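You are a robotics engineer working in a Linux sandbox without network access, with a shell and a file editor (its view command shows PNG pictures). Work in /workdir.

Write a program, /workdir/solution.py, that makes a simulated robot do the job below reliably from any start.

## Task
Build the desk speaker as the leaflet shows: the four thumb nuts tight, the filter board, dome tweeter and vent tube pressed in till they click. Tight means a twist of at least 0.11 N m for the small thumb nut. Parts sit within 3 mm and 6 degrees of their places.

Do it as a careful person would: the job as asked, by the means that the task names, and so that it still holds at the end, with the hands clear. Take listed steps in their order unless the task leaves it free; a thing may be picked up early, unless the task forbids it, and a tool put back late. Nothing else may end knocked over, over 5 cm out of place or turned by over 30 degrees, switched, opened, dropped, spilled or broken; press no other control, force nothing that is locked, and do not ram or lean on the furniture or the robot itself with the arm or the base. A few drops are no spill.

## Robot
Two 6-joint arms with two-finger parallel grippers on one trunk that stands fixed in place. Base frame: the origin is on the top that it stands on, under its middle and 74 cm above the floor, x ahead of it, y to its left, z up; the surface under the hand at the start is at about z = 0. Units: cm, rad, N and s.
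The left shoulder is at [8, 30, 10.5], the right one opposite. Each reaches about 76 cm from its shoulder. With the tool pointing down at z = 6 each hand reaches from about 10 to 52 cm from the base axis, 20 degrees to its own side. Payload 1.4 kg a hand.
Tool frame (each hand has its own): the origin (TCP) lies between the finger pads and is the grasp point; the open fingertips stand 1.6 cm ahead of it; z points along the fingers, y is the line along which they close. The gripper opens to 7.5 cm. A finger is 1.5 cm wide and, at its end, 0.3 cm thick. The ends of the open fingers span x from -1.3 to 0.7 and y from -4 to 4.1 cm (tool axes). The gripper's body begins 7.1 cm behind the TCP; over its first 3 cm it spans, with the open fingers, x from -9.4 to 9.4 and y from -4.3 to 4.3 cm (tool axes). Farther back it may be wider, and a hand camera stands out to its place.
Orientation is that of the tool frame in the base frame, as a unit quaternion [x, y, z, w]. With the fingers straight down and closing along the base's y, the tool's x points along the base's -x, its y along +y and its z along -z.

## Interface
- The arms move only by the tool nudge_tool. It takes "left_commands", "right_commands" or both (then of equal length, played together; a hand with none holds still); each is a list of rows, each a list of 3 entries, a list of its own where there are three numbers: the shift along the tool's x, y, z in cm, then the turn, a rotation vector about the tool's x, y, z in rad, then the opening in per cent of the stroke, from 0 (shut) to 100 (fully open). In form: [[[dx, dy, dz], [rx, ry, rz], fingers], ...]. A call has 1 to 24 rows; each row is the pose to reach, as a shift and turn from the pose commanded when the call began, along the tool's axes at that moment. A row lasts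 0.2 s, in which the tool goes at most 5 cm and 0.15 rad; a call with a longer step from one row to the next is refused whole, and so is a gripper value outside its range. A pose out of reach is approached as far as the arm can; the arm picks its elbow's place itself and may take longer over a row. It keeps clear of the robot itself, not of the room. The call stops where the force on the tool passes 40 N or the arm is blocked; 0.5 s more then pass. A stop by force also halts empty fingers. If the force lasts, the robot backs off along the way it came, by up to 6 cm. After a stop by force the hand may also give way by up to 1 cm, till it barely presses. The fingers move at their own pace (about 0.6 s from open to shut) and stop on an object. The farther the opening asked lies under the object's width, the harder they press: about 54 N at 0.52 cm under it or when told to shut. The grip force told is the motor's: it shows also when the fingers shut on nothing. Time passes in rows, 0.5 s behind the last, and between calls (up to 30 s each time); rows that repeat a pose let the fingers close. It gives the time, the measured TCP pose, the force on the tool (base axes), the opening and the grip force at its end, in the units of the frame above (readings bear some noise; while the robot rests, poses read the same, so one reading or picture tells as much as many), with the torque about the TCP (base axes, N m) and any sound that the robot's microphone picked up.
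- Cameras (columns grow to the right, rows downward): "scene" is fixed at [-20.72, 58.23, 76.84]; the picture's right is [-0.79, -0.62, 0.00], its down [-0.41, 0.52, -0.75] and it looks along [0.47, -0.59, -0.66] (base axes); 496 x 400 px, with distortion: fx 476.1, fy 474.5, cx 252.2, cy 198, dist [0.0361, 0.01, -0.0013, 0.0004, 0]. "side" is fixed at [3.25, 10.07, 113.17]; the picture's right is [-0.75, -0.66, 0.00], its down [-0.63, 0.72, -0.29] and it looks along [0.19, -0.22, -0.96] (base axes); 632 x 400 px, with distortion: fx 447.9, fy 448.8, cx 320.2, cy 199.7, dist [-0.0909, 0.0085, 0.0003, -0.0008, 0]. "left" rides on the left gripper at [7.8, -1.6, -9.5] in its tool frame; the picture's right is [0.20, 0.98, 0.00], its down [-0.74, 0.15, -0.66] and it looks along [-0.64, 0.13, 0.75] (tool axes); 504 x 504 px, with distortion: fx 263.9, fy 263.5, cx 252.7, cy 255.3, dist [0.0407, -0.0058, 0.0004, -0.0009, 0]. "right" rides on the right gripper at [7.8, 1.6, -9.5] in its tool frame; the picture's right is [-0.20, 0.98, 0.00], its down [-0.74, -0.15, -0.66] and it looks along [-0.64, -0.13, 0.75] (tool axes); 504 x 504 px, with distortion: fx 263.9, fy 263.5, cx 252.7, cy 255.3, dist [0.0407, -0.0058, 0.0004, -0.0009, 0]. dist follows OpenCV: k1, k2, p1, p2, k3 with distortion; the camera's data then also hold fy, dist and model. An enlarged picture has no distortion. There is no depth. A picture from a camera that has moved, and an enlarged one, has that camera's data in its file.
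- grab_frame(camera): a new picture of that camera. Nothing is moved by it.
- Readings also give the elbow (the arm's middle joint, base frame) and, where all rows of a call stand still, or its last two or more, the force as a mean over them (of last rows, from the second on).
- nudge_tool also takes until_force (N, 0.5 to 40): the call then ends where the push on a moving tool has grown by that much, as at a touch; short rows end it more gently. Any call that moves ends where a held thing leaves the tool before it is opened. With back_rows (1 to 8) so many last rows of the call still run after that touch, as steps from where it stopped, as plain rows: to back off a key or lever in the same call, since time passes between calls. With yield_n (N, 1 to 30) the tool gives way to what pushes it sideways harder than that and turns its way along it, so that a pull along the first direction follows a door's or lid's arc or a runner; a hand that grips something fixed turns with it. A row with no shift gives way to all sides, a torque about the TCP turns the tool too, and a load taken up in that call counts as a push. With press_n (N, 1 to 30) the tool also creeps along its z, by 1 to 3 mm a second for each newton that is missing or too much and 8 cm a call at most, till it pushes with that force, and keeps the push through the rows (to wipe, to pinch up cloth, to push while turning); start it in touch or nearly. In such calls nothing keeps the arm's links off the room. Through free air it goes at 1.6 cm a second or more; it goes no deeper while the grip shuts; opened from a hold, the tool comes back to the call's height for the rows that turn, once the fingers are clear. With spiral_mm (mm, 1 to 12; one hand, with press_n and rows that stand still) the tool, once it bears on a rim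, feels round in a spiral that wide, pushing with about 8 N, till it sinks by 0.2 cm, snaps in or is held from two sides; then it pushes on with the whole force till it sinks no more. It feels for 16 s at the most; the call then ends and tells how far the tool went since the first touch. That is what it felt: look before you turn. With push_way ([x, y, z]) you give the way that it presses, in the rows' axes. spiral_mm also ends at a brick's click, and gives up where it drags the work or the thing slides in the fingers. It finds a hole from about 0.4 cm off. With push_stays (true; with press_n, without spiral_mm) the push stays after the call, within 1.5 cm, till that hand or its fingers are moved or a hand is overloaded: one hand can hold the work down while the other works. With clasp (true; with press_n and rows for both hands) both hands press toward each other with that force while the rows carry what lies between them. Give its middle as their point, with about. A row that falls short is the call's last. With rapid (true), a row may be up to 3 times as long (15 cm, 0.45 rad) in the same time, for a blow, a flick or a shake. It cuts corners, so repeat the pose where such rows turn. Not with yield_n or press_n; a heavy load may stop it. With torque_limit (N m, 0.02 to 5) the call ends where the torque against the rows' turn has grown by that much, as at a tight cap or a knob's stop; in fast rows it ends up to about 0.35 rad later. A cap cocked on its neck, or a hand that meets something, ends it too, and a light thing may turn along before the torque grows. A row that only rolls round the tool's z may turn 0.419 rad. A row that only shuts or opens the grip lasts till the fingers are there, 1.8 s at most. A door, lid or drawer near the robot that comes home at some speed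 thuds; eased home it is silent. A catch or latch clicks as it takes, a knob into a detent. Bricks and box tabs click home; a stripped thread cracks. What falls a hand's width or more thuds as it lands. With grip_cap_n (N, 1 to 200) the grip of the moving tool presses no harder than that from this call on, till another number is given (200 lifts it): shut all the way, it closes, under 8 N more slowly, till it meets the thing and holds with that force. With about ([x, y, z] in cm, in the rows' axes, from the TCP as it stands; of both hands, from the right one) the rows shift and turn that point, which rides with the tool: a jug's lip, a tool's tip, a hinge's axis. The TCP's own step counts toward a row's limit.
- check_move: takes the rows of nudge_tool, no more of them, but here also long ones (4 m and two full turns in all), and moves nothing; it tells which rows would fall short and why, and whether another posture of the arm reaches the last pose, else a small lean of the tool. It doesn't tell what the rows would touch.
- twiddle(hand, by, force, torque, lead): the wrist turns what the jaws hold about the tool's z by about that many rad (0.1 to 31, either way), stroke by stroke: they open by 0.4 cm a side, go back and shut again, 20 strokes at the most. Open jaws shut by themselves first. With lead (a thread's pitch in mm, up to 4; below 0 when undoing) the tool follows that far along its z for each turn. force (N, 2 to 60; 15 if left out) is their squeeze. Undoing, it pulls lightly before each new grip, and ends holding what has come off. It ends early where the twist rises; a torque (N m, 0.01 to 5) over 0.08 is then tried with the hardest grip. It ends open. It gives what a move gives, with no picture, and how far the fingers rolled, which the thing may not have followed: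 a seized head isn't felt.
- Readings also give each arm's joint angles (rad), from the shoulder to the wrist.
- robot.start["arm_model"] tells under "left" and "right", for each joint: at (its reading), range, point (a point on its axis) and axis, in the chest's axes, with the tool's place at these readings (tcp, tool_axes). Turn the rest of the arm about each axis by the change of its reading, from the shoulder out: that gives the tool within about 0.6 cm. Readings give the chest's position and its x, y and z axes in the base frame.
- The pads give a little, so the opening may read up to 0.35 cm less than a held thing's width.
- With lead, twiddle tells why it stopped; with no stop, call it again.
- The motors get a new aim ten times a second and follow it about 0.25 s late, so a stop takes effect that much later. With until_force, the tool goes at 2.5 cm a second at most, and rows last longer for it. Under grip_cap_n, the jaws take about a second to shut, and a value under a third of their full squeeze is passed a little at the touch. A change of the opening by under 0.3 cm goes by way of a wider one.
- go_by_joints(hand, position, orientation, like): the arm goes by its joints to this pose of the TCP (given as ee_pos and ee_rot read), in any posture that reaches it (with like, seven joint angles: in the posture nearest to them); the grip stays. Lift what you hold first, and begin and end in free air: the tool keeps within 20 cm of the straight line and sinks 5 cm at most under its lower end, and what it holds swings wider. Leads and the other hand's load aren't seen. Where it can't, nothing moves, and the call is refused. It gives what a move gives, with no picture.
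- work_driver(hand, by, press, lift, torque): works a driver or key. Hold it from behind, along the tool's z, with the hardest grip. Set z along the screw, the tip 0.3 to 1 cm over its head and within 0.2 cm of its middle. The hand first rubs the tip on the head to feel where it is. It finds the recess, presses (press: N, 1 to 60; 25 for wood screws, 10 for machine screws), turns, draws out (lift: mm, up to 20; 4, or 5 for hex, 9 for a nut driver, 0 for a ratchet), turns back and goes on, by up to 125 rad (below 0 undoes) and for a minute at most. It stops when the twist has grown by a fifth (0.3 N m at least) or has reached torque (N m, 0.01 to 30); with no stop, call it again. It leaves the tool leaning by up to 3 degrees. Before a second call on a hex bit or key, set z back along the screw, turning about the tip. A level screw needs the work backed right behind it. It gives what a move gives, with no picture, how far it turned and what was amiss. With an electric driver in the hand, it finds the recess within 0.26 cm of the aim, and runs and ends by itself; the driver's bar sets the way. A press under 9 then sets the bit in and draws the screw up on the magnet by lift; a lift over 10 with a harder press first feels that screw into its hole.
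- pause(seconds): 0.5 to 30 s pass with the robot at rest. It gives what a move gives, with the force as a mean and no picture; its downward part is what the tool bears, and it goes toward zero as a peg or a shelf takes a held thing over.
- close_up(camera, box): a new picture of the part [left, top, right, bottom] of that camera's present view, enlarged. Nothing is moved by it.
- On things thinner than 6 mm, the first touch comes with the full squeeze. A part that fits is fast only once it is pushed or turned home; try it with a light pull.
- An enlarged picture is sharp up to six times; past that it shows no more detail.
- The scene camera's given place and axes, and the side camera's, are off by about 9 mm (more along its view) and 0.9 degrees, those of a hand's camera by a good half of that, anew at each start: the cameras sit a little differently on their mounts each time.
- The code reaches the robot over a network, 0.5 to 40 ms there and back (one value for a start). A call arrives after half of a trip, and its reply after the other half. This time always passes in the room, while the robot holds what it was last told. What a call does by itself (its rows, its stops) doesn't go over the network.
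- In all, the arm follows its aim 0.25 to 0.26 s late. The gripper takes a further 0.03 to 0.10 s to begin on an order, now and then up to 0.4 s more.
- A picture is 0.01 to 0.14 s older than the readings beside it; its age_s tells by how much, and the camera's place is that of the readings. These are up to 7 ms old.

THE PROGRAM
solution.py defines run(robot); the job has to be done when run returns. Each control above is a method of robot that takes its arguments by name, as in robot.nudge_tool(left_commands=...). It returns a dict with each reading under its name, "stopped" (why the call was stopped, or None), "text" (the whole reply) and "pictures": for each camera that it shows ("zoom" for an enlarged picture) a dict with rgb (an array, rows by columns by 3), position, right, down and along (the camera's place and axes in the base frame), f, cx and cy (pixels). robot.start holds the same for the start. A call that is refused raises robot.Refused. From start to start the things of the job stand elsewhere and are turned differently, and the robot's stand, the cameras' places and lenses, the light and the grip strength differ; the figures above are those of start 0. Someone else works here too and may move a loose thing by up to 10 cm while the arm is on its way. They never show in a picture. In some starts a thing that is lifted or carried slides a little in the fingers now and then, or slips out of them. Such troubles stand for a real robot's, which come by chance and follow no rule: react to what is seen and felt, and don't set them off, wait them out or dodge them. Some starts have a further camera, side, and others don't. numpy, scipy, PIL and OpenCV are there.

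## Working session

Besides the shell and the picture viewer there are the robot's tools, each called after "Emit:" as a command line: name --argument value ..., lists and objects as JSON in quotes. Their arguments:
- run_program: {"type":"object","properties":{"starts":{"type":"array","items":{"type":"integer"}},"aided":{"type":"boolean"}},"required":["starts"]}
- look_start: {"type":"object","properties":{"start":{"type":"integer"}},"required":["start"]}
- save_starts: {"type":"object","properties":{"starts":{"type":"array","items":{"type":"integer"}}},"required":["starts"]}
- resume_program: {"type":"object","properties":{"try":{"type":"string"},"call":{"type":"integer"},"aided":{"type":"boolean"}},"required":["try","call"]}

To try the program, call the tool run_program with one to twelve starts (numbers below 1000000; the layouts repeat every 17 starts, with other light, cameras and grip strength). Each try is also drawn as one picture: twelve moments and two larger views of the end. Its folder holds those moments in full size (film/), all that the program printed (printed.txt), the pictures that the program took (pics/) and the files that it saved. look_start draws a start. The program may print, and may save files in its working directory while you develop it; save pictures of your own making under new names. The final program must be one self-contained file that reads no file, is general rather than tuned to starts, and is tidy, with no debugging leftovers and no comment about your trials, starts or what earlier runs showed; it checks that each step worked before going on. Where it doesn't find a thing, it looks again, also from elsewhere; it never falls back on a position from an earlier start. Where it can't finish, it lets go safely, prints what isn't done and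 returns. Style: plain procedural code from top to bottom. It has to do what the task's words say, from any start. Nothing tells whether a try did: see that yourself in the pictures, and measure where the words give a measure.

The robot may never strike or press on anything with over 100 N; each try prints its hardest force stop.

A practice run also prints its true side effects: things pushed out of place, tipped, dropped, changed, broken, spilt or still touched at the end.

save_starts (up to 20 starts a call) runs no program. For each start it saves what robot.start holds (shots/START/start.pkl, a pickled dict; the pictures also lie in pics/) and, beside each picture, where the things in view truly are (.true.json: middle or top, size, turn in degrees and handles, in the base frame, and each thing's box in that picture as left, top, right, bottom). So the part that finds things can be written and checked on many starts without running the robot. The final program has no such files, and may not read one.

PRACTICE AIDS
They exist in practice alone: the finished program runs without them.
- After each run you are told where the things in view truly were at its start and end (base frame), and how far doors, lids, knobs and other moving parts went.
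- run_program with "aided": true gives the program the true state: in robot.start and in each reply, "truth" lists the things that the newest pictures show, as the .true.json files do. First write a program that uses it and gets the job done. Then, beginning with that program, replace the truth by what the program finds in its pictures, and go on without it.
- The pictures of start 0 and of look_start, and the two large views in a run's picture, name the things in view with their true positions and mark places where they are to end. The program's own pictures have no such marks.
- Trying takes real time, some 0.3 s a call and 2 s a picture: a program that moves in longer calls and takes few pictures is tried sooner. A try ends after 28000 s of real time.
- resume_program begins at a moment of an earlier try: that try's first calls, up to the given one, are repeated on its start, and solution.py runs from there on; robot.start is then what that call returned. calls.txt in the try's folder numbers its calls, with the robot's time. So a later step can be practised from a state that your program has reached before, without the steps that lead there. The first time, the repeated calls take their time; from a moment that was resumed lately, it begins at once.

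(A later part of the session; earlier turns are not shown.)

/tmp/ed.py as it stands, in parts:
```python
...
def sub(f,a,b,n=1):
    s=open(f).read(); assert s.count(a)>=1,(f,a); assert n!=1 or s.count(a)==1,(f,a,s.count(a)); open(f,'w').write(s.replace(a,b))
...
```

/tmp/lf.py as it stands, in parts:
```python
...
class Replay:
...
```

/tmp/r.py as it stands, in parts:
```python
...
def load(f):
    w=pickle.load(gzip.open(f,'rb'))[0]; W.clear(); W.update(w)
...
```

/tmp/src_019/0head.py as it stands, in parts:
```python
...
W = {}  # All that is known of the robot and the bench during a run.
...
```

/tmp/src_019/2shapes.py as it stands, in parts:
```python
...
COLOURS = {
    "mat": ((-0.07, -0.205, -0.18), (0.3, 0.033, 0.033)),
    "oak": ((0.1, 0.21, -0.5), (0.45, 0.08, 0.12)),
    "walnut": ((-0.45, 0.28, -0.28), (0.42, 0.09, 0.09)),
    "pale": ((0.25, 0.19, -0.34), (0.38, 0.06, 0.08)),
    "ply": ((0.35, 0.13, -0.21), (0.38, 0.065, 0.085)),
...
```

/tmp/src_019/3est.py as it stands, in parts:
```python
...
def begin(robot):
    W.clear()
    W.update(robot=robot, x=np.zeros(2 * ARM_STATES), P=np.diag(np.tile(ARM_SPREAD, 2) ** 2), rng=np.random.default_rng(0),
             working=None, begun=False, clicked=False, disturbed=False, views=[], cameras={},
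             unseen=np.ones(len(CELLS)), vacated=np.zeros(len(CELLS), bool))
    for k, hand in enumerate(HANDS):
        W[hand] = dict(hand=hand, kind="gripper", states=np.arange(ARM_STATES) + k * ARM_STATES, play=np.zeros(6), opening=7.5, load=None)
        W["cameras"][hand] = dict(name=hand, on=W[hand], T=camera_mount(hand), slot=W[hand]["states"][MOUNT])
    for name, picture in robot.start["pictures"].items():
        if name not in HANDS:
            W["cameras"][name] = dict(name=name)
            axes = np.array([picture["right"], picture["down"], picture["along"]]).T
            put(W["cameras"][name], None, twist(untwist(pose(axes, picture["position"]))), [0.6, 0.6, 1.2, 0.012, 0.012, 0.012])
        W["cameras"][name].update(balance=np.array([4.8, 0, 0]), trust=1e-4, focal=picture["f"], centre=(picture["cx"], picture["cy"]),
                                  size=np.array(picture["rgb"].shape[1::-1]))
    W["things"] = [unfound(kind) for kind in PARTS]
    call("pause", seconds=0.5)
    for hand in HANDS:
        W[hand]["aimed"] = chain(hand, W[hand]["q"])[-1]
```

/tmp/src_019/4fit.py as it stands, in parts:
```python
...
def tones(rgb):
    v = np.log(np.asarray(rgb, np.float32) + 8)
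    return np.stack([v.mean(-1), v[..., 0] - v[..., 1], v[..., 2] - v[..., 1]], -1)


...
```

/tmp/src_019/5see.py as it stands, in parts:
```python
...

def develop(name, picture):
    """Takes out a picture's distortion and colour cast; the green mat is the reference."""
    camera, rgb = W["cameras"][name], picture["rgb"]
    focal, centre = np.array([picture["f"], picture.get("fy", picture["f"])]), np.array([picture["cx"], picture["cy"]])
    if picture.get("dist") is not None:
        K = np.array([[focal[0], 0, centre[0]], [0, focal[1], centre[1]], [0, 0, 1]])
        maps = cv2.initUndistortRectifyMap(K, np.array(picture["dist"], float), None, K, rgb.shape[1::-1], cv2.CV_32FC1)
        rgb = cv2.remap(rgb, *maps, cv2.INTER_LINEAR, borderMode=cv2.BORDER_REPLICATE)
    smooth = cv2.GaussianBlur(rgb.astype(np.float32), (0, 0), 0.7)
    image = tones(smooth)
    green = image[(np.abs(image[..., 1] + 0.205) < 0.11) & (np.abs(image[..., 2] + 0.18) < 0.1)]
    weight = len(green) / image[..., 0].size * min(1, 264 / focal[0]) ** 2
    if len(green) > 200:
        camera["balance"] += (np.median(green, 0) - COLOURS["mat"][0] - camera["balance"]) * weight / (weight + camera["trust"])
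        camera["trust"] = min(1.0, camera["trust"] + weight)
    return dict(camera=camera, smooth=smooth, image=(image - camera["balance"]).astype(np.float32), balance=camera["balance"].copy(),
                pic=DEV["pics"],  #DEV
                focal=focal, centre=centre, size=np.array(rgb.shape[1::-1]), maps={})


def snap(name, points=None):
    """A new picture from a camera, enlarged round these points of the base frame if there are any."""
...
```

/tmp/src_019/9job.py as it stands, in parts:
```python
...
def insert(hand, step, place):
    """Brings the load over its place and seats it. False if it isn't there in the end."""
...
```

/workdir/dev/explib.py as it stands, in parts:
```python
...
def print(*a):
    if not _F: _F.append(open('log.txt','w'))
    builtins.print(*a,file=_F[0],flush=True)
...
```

View /tmp/b.png

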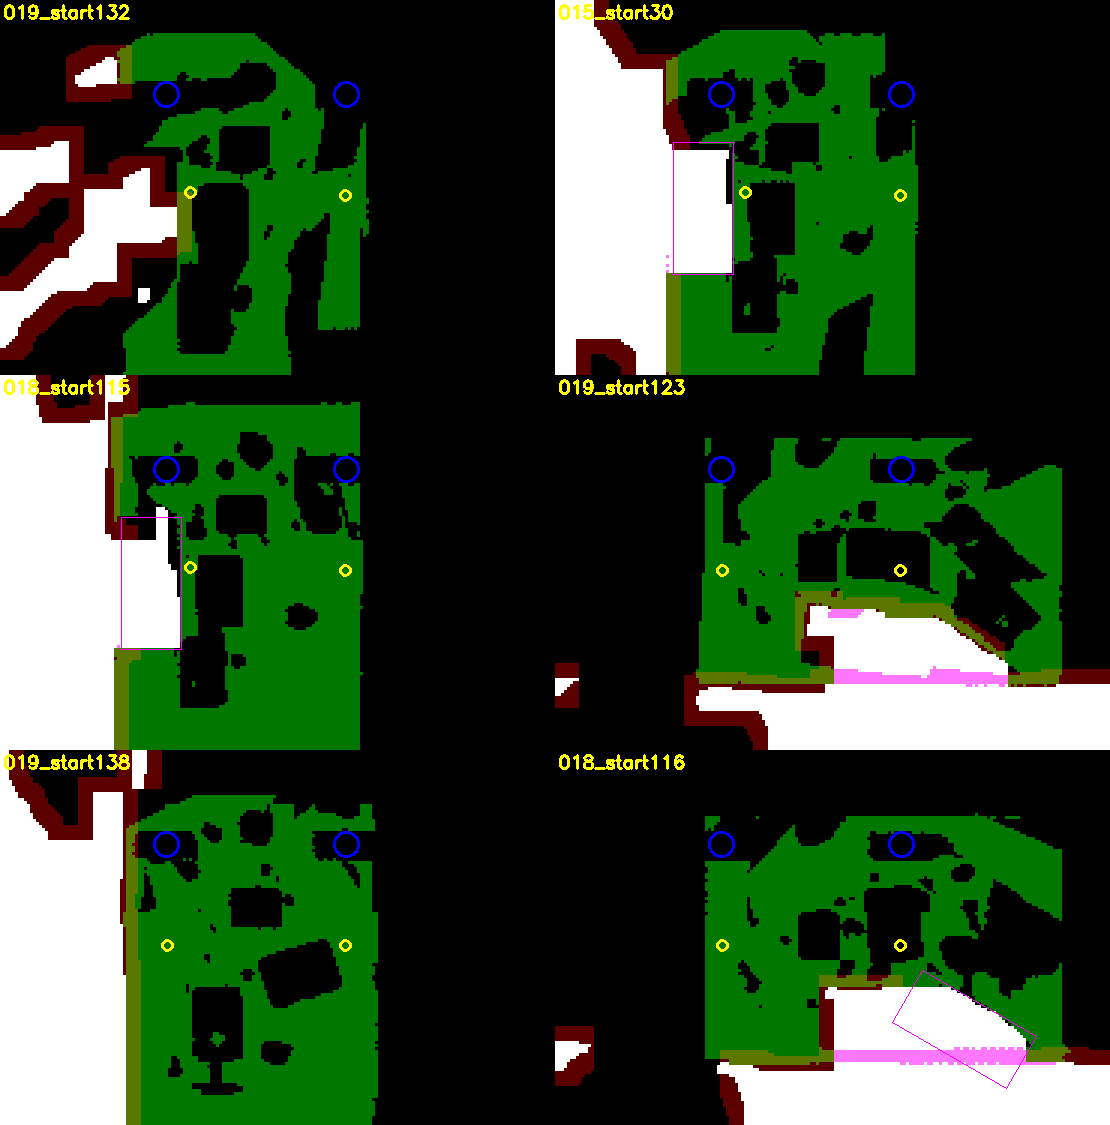

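View /tmp/a.png

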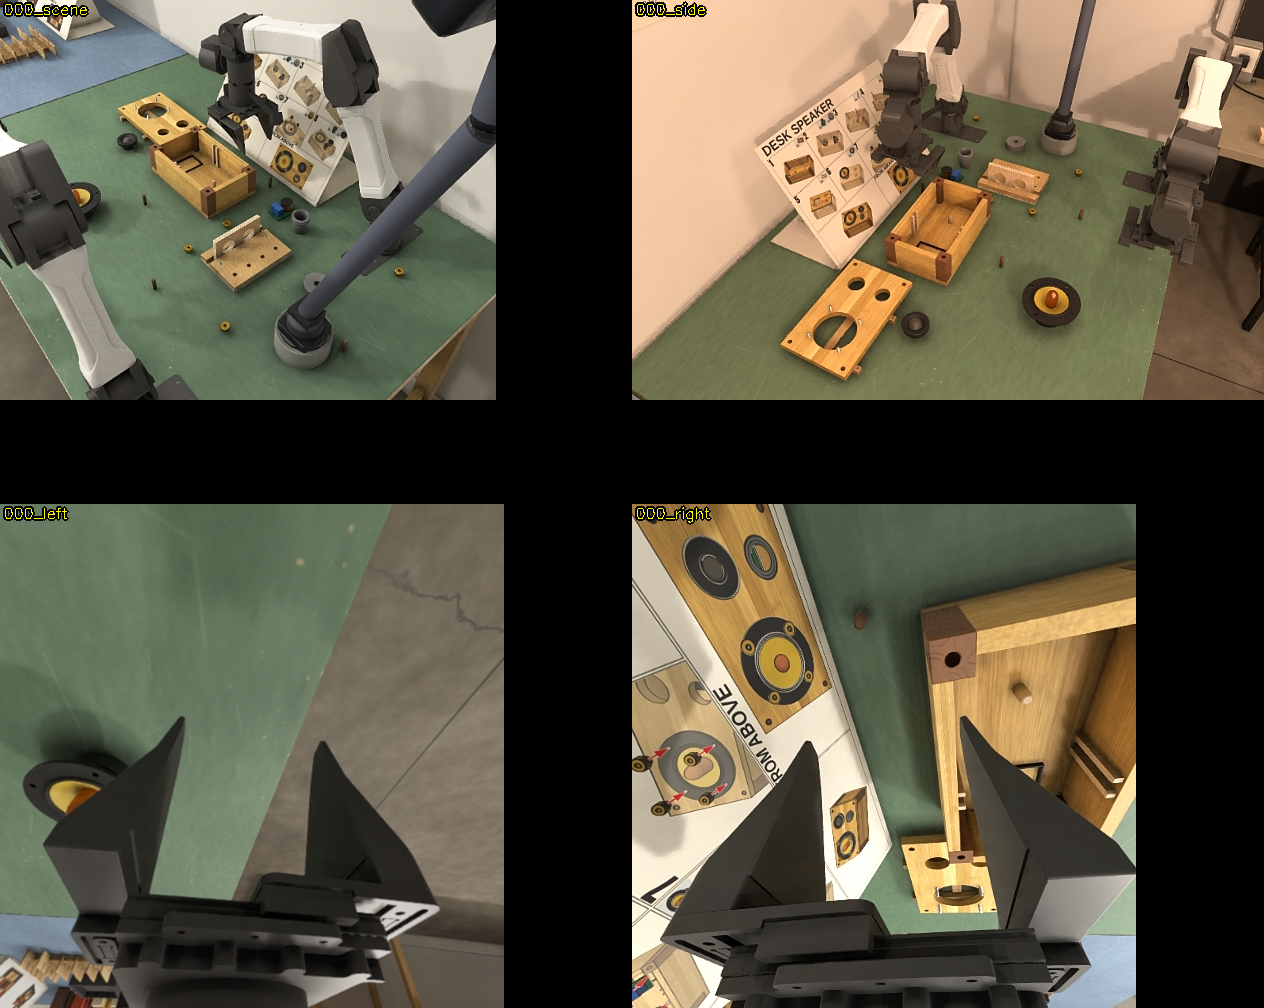

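```bash
cd /workdir; grep -n "def tones" -A8 src/4fit.py; grep -n "def colour_map" -A12 src/4fit.py; cat > /tmp/lf2.py <<'E'
import sys; sys.path.insert(0,'/tmp')
from lf import *
runs=sorted(r.split('/')[-1] for r in glob.glob('/workdir/runs/01[4-9]_start*') if os.path.exists(r+'/calls.pkl') and os.path.exists(r+'/pics/000_scene.png'))
out=[]
for r in runs:
    R=Replay(r)
    if 'left_ee_pos' not in R.first: continue
    begin(R)
    for c in R.pics:
        v=snap(c); im=v['image']; m=(im[...,0]>0.3)&(im[...,2]>-0.28)&(im[...,2]<0.2)&(abs(im[...,1])<.3)
        if m.mean()>.02: out.append((r[4:],c,m.mean().round(2),np.percentile(im[m][:,1],[25,50,75]),np.percentile(im[m][:,2],[25,50,75]),np.percentile(im[m][:,0],[50]),v['balance']))
print(len(runs),len(out))
for k in (3,4):
    out.sort(key=lambda o:o[k][1])
    for o in out[:4]+out[-5:]: print(*o)
    print()
for o in out:
    if '132' in o[0]: print(*o)
E
python3 /tmp/lf2.py
```

```text
30:def tones(rgb):
31-    v = np.log(np.asarray(rgb, np.float32) + 8)
32-    return np.stack([v.mean(-1), v[..., 0] - v[..., 1], v[..., 2] - v[..., 1]], -1)
33-
34-
35-def likeness(image, colour):
36-    """How well pixels match a colour, from 0 to 1. A finger is darker and duller than whatever is behind it."""
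37-    if colour not in COLOURS:
38-        vivid = np.tanh(2.5 * (image[..., 0] + 3 * np.hypot(image[..., 1], image[..., 2] + 0.02) + 0.15))
44:def colour_map(view, colour):
45-    if colour not in view["maps"]:
46-        view["maps"][colour] = likeness(view["image"], colour)
47-    return view["maps"][colour]
48-
49-
50-def lookup(image, uv):
51-    return cv2.remap(image, np.ascontiguousarray(uv, np.float32), None, cv2.INTER_LINEAR)
52-
53-
54-def project(view, points):
55-    return points[..., :2] / np.maximum(points[..., 2:], 0.1) * view["focal"] + view["centre"]
56-
60 230
start104 left 0.08 [-0.16 -0.15 -0.1 ] [-0.12 -0.12  0.05] [0.35] [ 5.01  0.1  -0.09]
start94 left 0.07 [-0.03 -0.03 -0.03] [-0.01  0.01  0.02] [0.55] [ 5.    0.03 -0.04]
start30 right 0.25 [-0.05 -0.03 -0.01] [-0.11 -0.06 -0.03] [0.65] [ 4.67  0.05 -0.01]
start136 scene 0.14 [-0.04 -0.03 -0.02] [-0.08 -0.06 -0.05] [0.41] [4.86 0.06 0.01]
start51 right 0.06 [0.01 0.02 0.03] [-0.06 -0.02 -0.01] [0.52] [ 4.95 -0.02 -0.01]
start75 right 0.13 [0.01 0.02 0.03] [-0.05 -0.03 -0.02] [0.54] [ 4.81 -0.02 -0.  ]
start90 right 0.09 [0.02 0.02 0.03] [-0.04 -0.02 -0.02] [0.48] [ 4.95 -0.05  0.03]
start47 scene 0.25 [0.02 0.03 0.04] [-0.04 -0.02 -0.01] [0.52] [ 4.7  -0.07  0.05]
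start132 side 0.32 [0.19 0.19 0.2 ] [-0.2  -0.19 -0.19] [0.52] [4.8 0.  0. ]

start132 side 0.32 [0.19 0.19 0.2 ] [-0.2  -0.19 -0.19] [0.52] [4.8 0.  0. ]
start104 left 0.08 [-0.16 -0.15 -0.1 ] [-0.12 -0.12  0.05] [0.35] [ 5.01  0.1  -0.09]
start47 right 0.23 [-0.13 -0.01 -0.  ] [-0.11 -0.07 -0.05] [0.63] [ 4.52 -0.01  0.02]
start98 right 0.23 [-0.04 -0.02 -0.01] [-0.11 -0.07 -0.05] [0.59] [4.5  0.01 0.01]
start85 left 0.1 [0.01 0.01 0.02] [-0.04  0.    0.01] [0.54] [ 4.71 -0.01 -0.02]
start60 left 0.08 [-0.14 -0.02 -0.02] [-0.01  0.01  0.13] [0.53] [ 4.68  0.05 -0.05]
start94 left 0.07 [-0.03 -0.03 -0.03] [-0.01  0.01  0.02] [0.55] [ 5.    0.03 -0.04]
start92 side 0.36 [0.   0.   0.01] [0.01 0.01 0.01] [0.42] [ 5.16 -0.   -0.01]
start136 side 0.26 [-0.02 -0.02 -0.02] [0.02 0.03 0.03] [0.5] [ 5.07  0.02 -0.03]

start132 side 0.32 [0.19 0.19 0.2 ] [-0.2  -0.19 -0.19] [0.52] [4.8 0.  0. ]
start132 right 0.24 [-0.05 -0.02 -0.  ] [-0.11 -0.06 -0.05] [0.69] [ 4.56  0.06 -0.05]
start132 scene 0.2 [-0.01  0.    0.01] [-0.03 -0.02 -0.01] [0.55] [ 4.75  0.03 -0.05]
```

```bash
cd /workdir; python3 - <<'E'
exec(open('/tmp/ed.py').read())
sub('5see.py','''def develop(name, picture):
''','''def mat_pixels(camera, image, weight):
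    """The pixels that show the mat: they have the commonest greenish hue in the camera's pictures, however warm or cool its cast."""
    hues, edges = image[..., 1:] - np.float32(COLOURS["mat"][0][1:]), np.linspace(-0.355, 0.355, 72)
    camera["hues"] += weight * np.histogram2d(*hues[::3, ::3].reshape(-1, 2).T, [edges, edges])[0]
    casts = np.stack(np.meshgrid(*[edges[1:] - 0.005] * 2, indexing="ij"), -1).reshape(-1, 2)
    odds = np.exp(-(casts @ (1, 1) / 0.14) ** 2 - (casts @ (1, -1) / 0.4) ** 2) * (np.abs(casts @ (1, 1)) < 0.2)
    cast = casts[np.argmax((cv2.GaussianBlur(camera["hues"], (0, 0), 1.5).ravel() + 2) * odds)]
    return image[np.abs(hues - cast).max(2) < 0.1]


def develop(name, picture):
''')
sub('5see.py','''    image = tones(smooth)
    green = image[(np.abs(image[..., 1] + 0.205) < 0.11) & (np.abs(image[..., 2] + 0.18) < 0.1)]
    weight = len(green) / image[..., 0].size * min(1, 264 / focal[0]) ** 2
''','''    image, breadth = tones(smooth), min(1, 264 / focal[0]) ** 2
    green = mat_pixels(camera, image, breadth)
    weight = len(green) / image[..., 0].size * breadth
''')
sub('3est.py','''trust=1e-4, focal=picture["f"], centre=(picture["cx"], picture["cy"]),
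                                  size=''','''trust=1e-4, hues=np.zeros((71, 71)), focal=picture["f"],
                                  centre=(picture["cx"], picture["cy"]), size=''')
E
sed -i 's/    cast = casts\[/    found = casts[/; s/np.abs(hues - cast).max/np.abs(hues - found).max/' src/5see.py; python3 dev/build.py lib; cat > /tmp/lf3.py <<'E'
import sys; sys.path.insert(0,'/tmp')
from lf import *
import gzip
runs=sorted(r.split('/')[-1] for r in glob.glob('/workdir/runs/01[4-9]_start*') if os.path.exists(r+'/calls.pkl') and os.path.exists(r+'/pics/000_scene.png'))
out=[]
for r in runs:
    R=Replay(r)
    if 'left_ee_pos' not in R.first: continue
    try: old=pickle.load(gzip.open(f'/workdir/runs/{r}/ck0.pkl'))[0]['cameras']
    except Exception: continue
    begin(R)
    for c in R.pics:
        v=snap(c); out.append((r[4:],c,v['balance'],old[c]['balance'],round(W['cameras'][c]['trust'],2)))
B=np.array([o[2] for o in out]); print(len(out),'warm',np.percentile(B[:,1]-B[:,2],[0,2,10,50,90,98,100])/2,'magenta',np.percentile(B[:,1]+B[:,2],[0,2,10,50,90,98,100]),'light',np.percentile(B[:,0],[0,2,50,98,100]))
out.sort(key=lambda o:-np.abs(o[2]-o[3])[1:].max())
for o in out[:8]: print(*o)
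print(); out.sort(key=lambda o:-abs(o[2][1]-o[2][2]))
for o in out[:10]: print(*o)
E
python3 /tmp/lf3.py; python3 /tmp/lf.py 019_start132 019_start123 017_start104 015_start56
```

```text
240 warm [-0.06 -0.04 -0.02  0.01  0.04  0.06  0.18] magenta [-0.07 -0.05 -0.03 -0.    0.04  0.06  0.08] light [4.37 4.54 4.81 5.16 5.31]
start132 side [ 4.72  0.18 -0.19] [4.8 0.  0. ] 0.09
start104 left [ 5.23  0.13 -0.05] [ 4.92  0.1  -0.09] 0.39
start19 left [ 5.12  0.06 -0.01] [ 4.96  0.04 -0.04] 0.4
start30 right [ 4.66  0.05 -0.01] [4.94 0.04 0.01] 0.21
start36 left [5.31 0.02 0.04] [ 5.19 -0.01  0.02] 0.4
start60 right [ 4.37  0.01 -0.03] [ 4.7   0.03 -0.01] 0.2
start115 right [ 4.5   0.05 -0.02] [ 4.86  0.05 -0.  ] 0.2
start47 right [ 4.53 -0.01  0.02] [ 4.89 -0.03  0.05] 0.23

start132 side [ 4.72  0.18 -0.19] [4.8 0.  0. ] 0.09
start104 left [ 5.23  0.13 -0.05] [ 4.92  0.1  -0.09] 0.39
start105 scene [ 4.88  0.09 -0.06] [ 4.91  0.09 -0.06] 0.1
start117 scene [ 4.8   0.09 -0.05] [ 4.82  0.09 -0.05] 0.05
start51 scene [ 4.8   0.08 -0.06] [ 4.78  0.08 -0.06] 0.09
start47 scene [ 4.7  -0.07  0.05] [ 4.72 -0.07  0.05] 0.11
start132 right [ 4.55  0.07 -0.05] [ 4.85  0.05 -0.03] 0.21
start65 side [ 4.75 -0.07  0.04] [ 4.74 -0.07  0.04] 0.13
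start58 right [ 4.77  0.03 -0.07] [ 4.85  0.04 -0.07] 0.44
start75 left [ 5.01  0.07 -0.04] [ 4.96  0.06 -0.05] 0.44
```

```bash
cd /workdir; wc -l src/*
```

```text
    61 src/0head.py
    47 src/1arm.py
   139 src/2shapes.py
   127 src/3est.py
   187 src/4fit.py
   369 src/5see.py
   309 src/6move.py
   129 src/7survey.py
   197 src/8plan.py
   206 src/9hold.py
   416 src/9job.py
  2187 total
```

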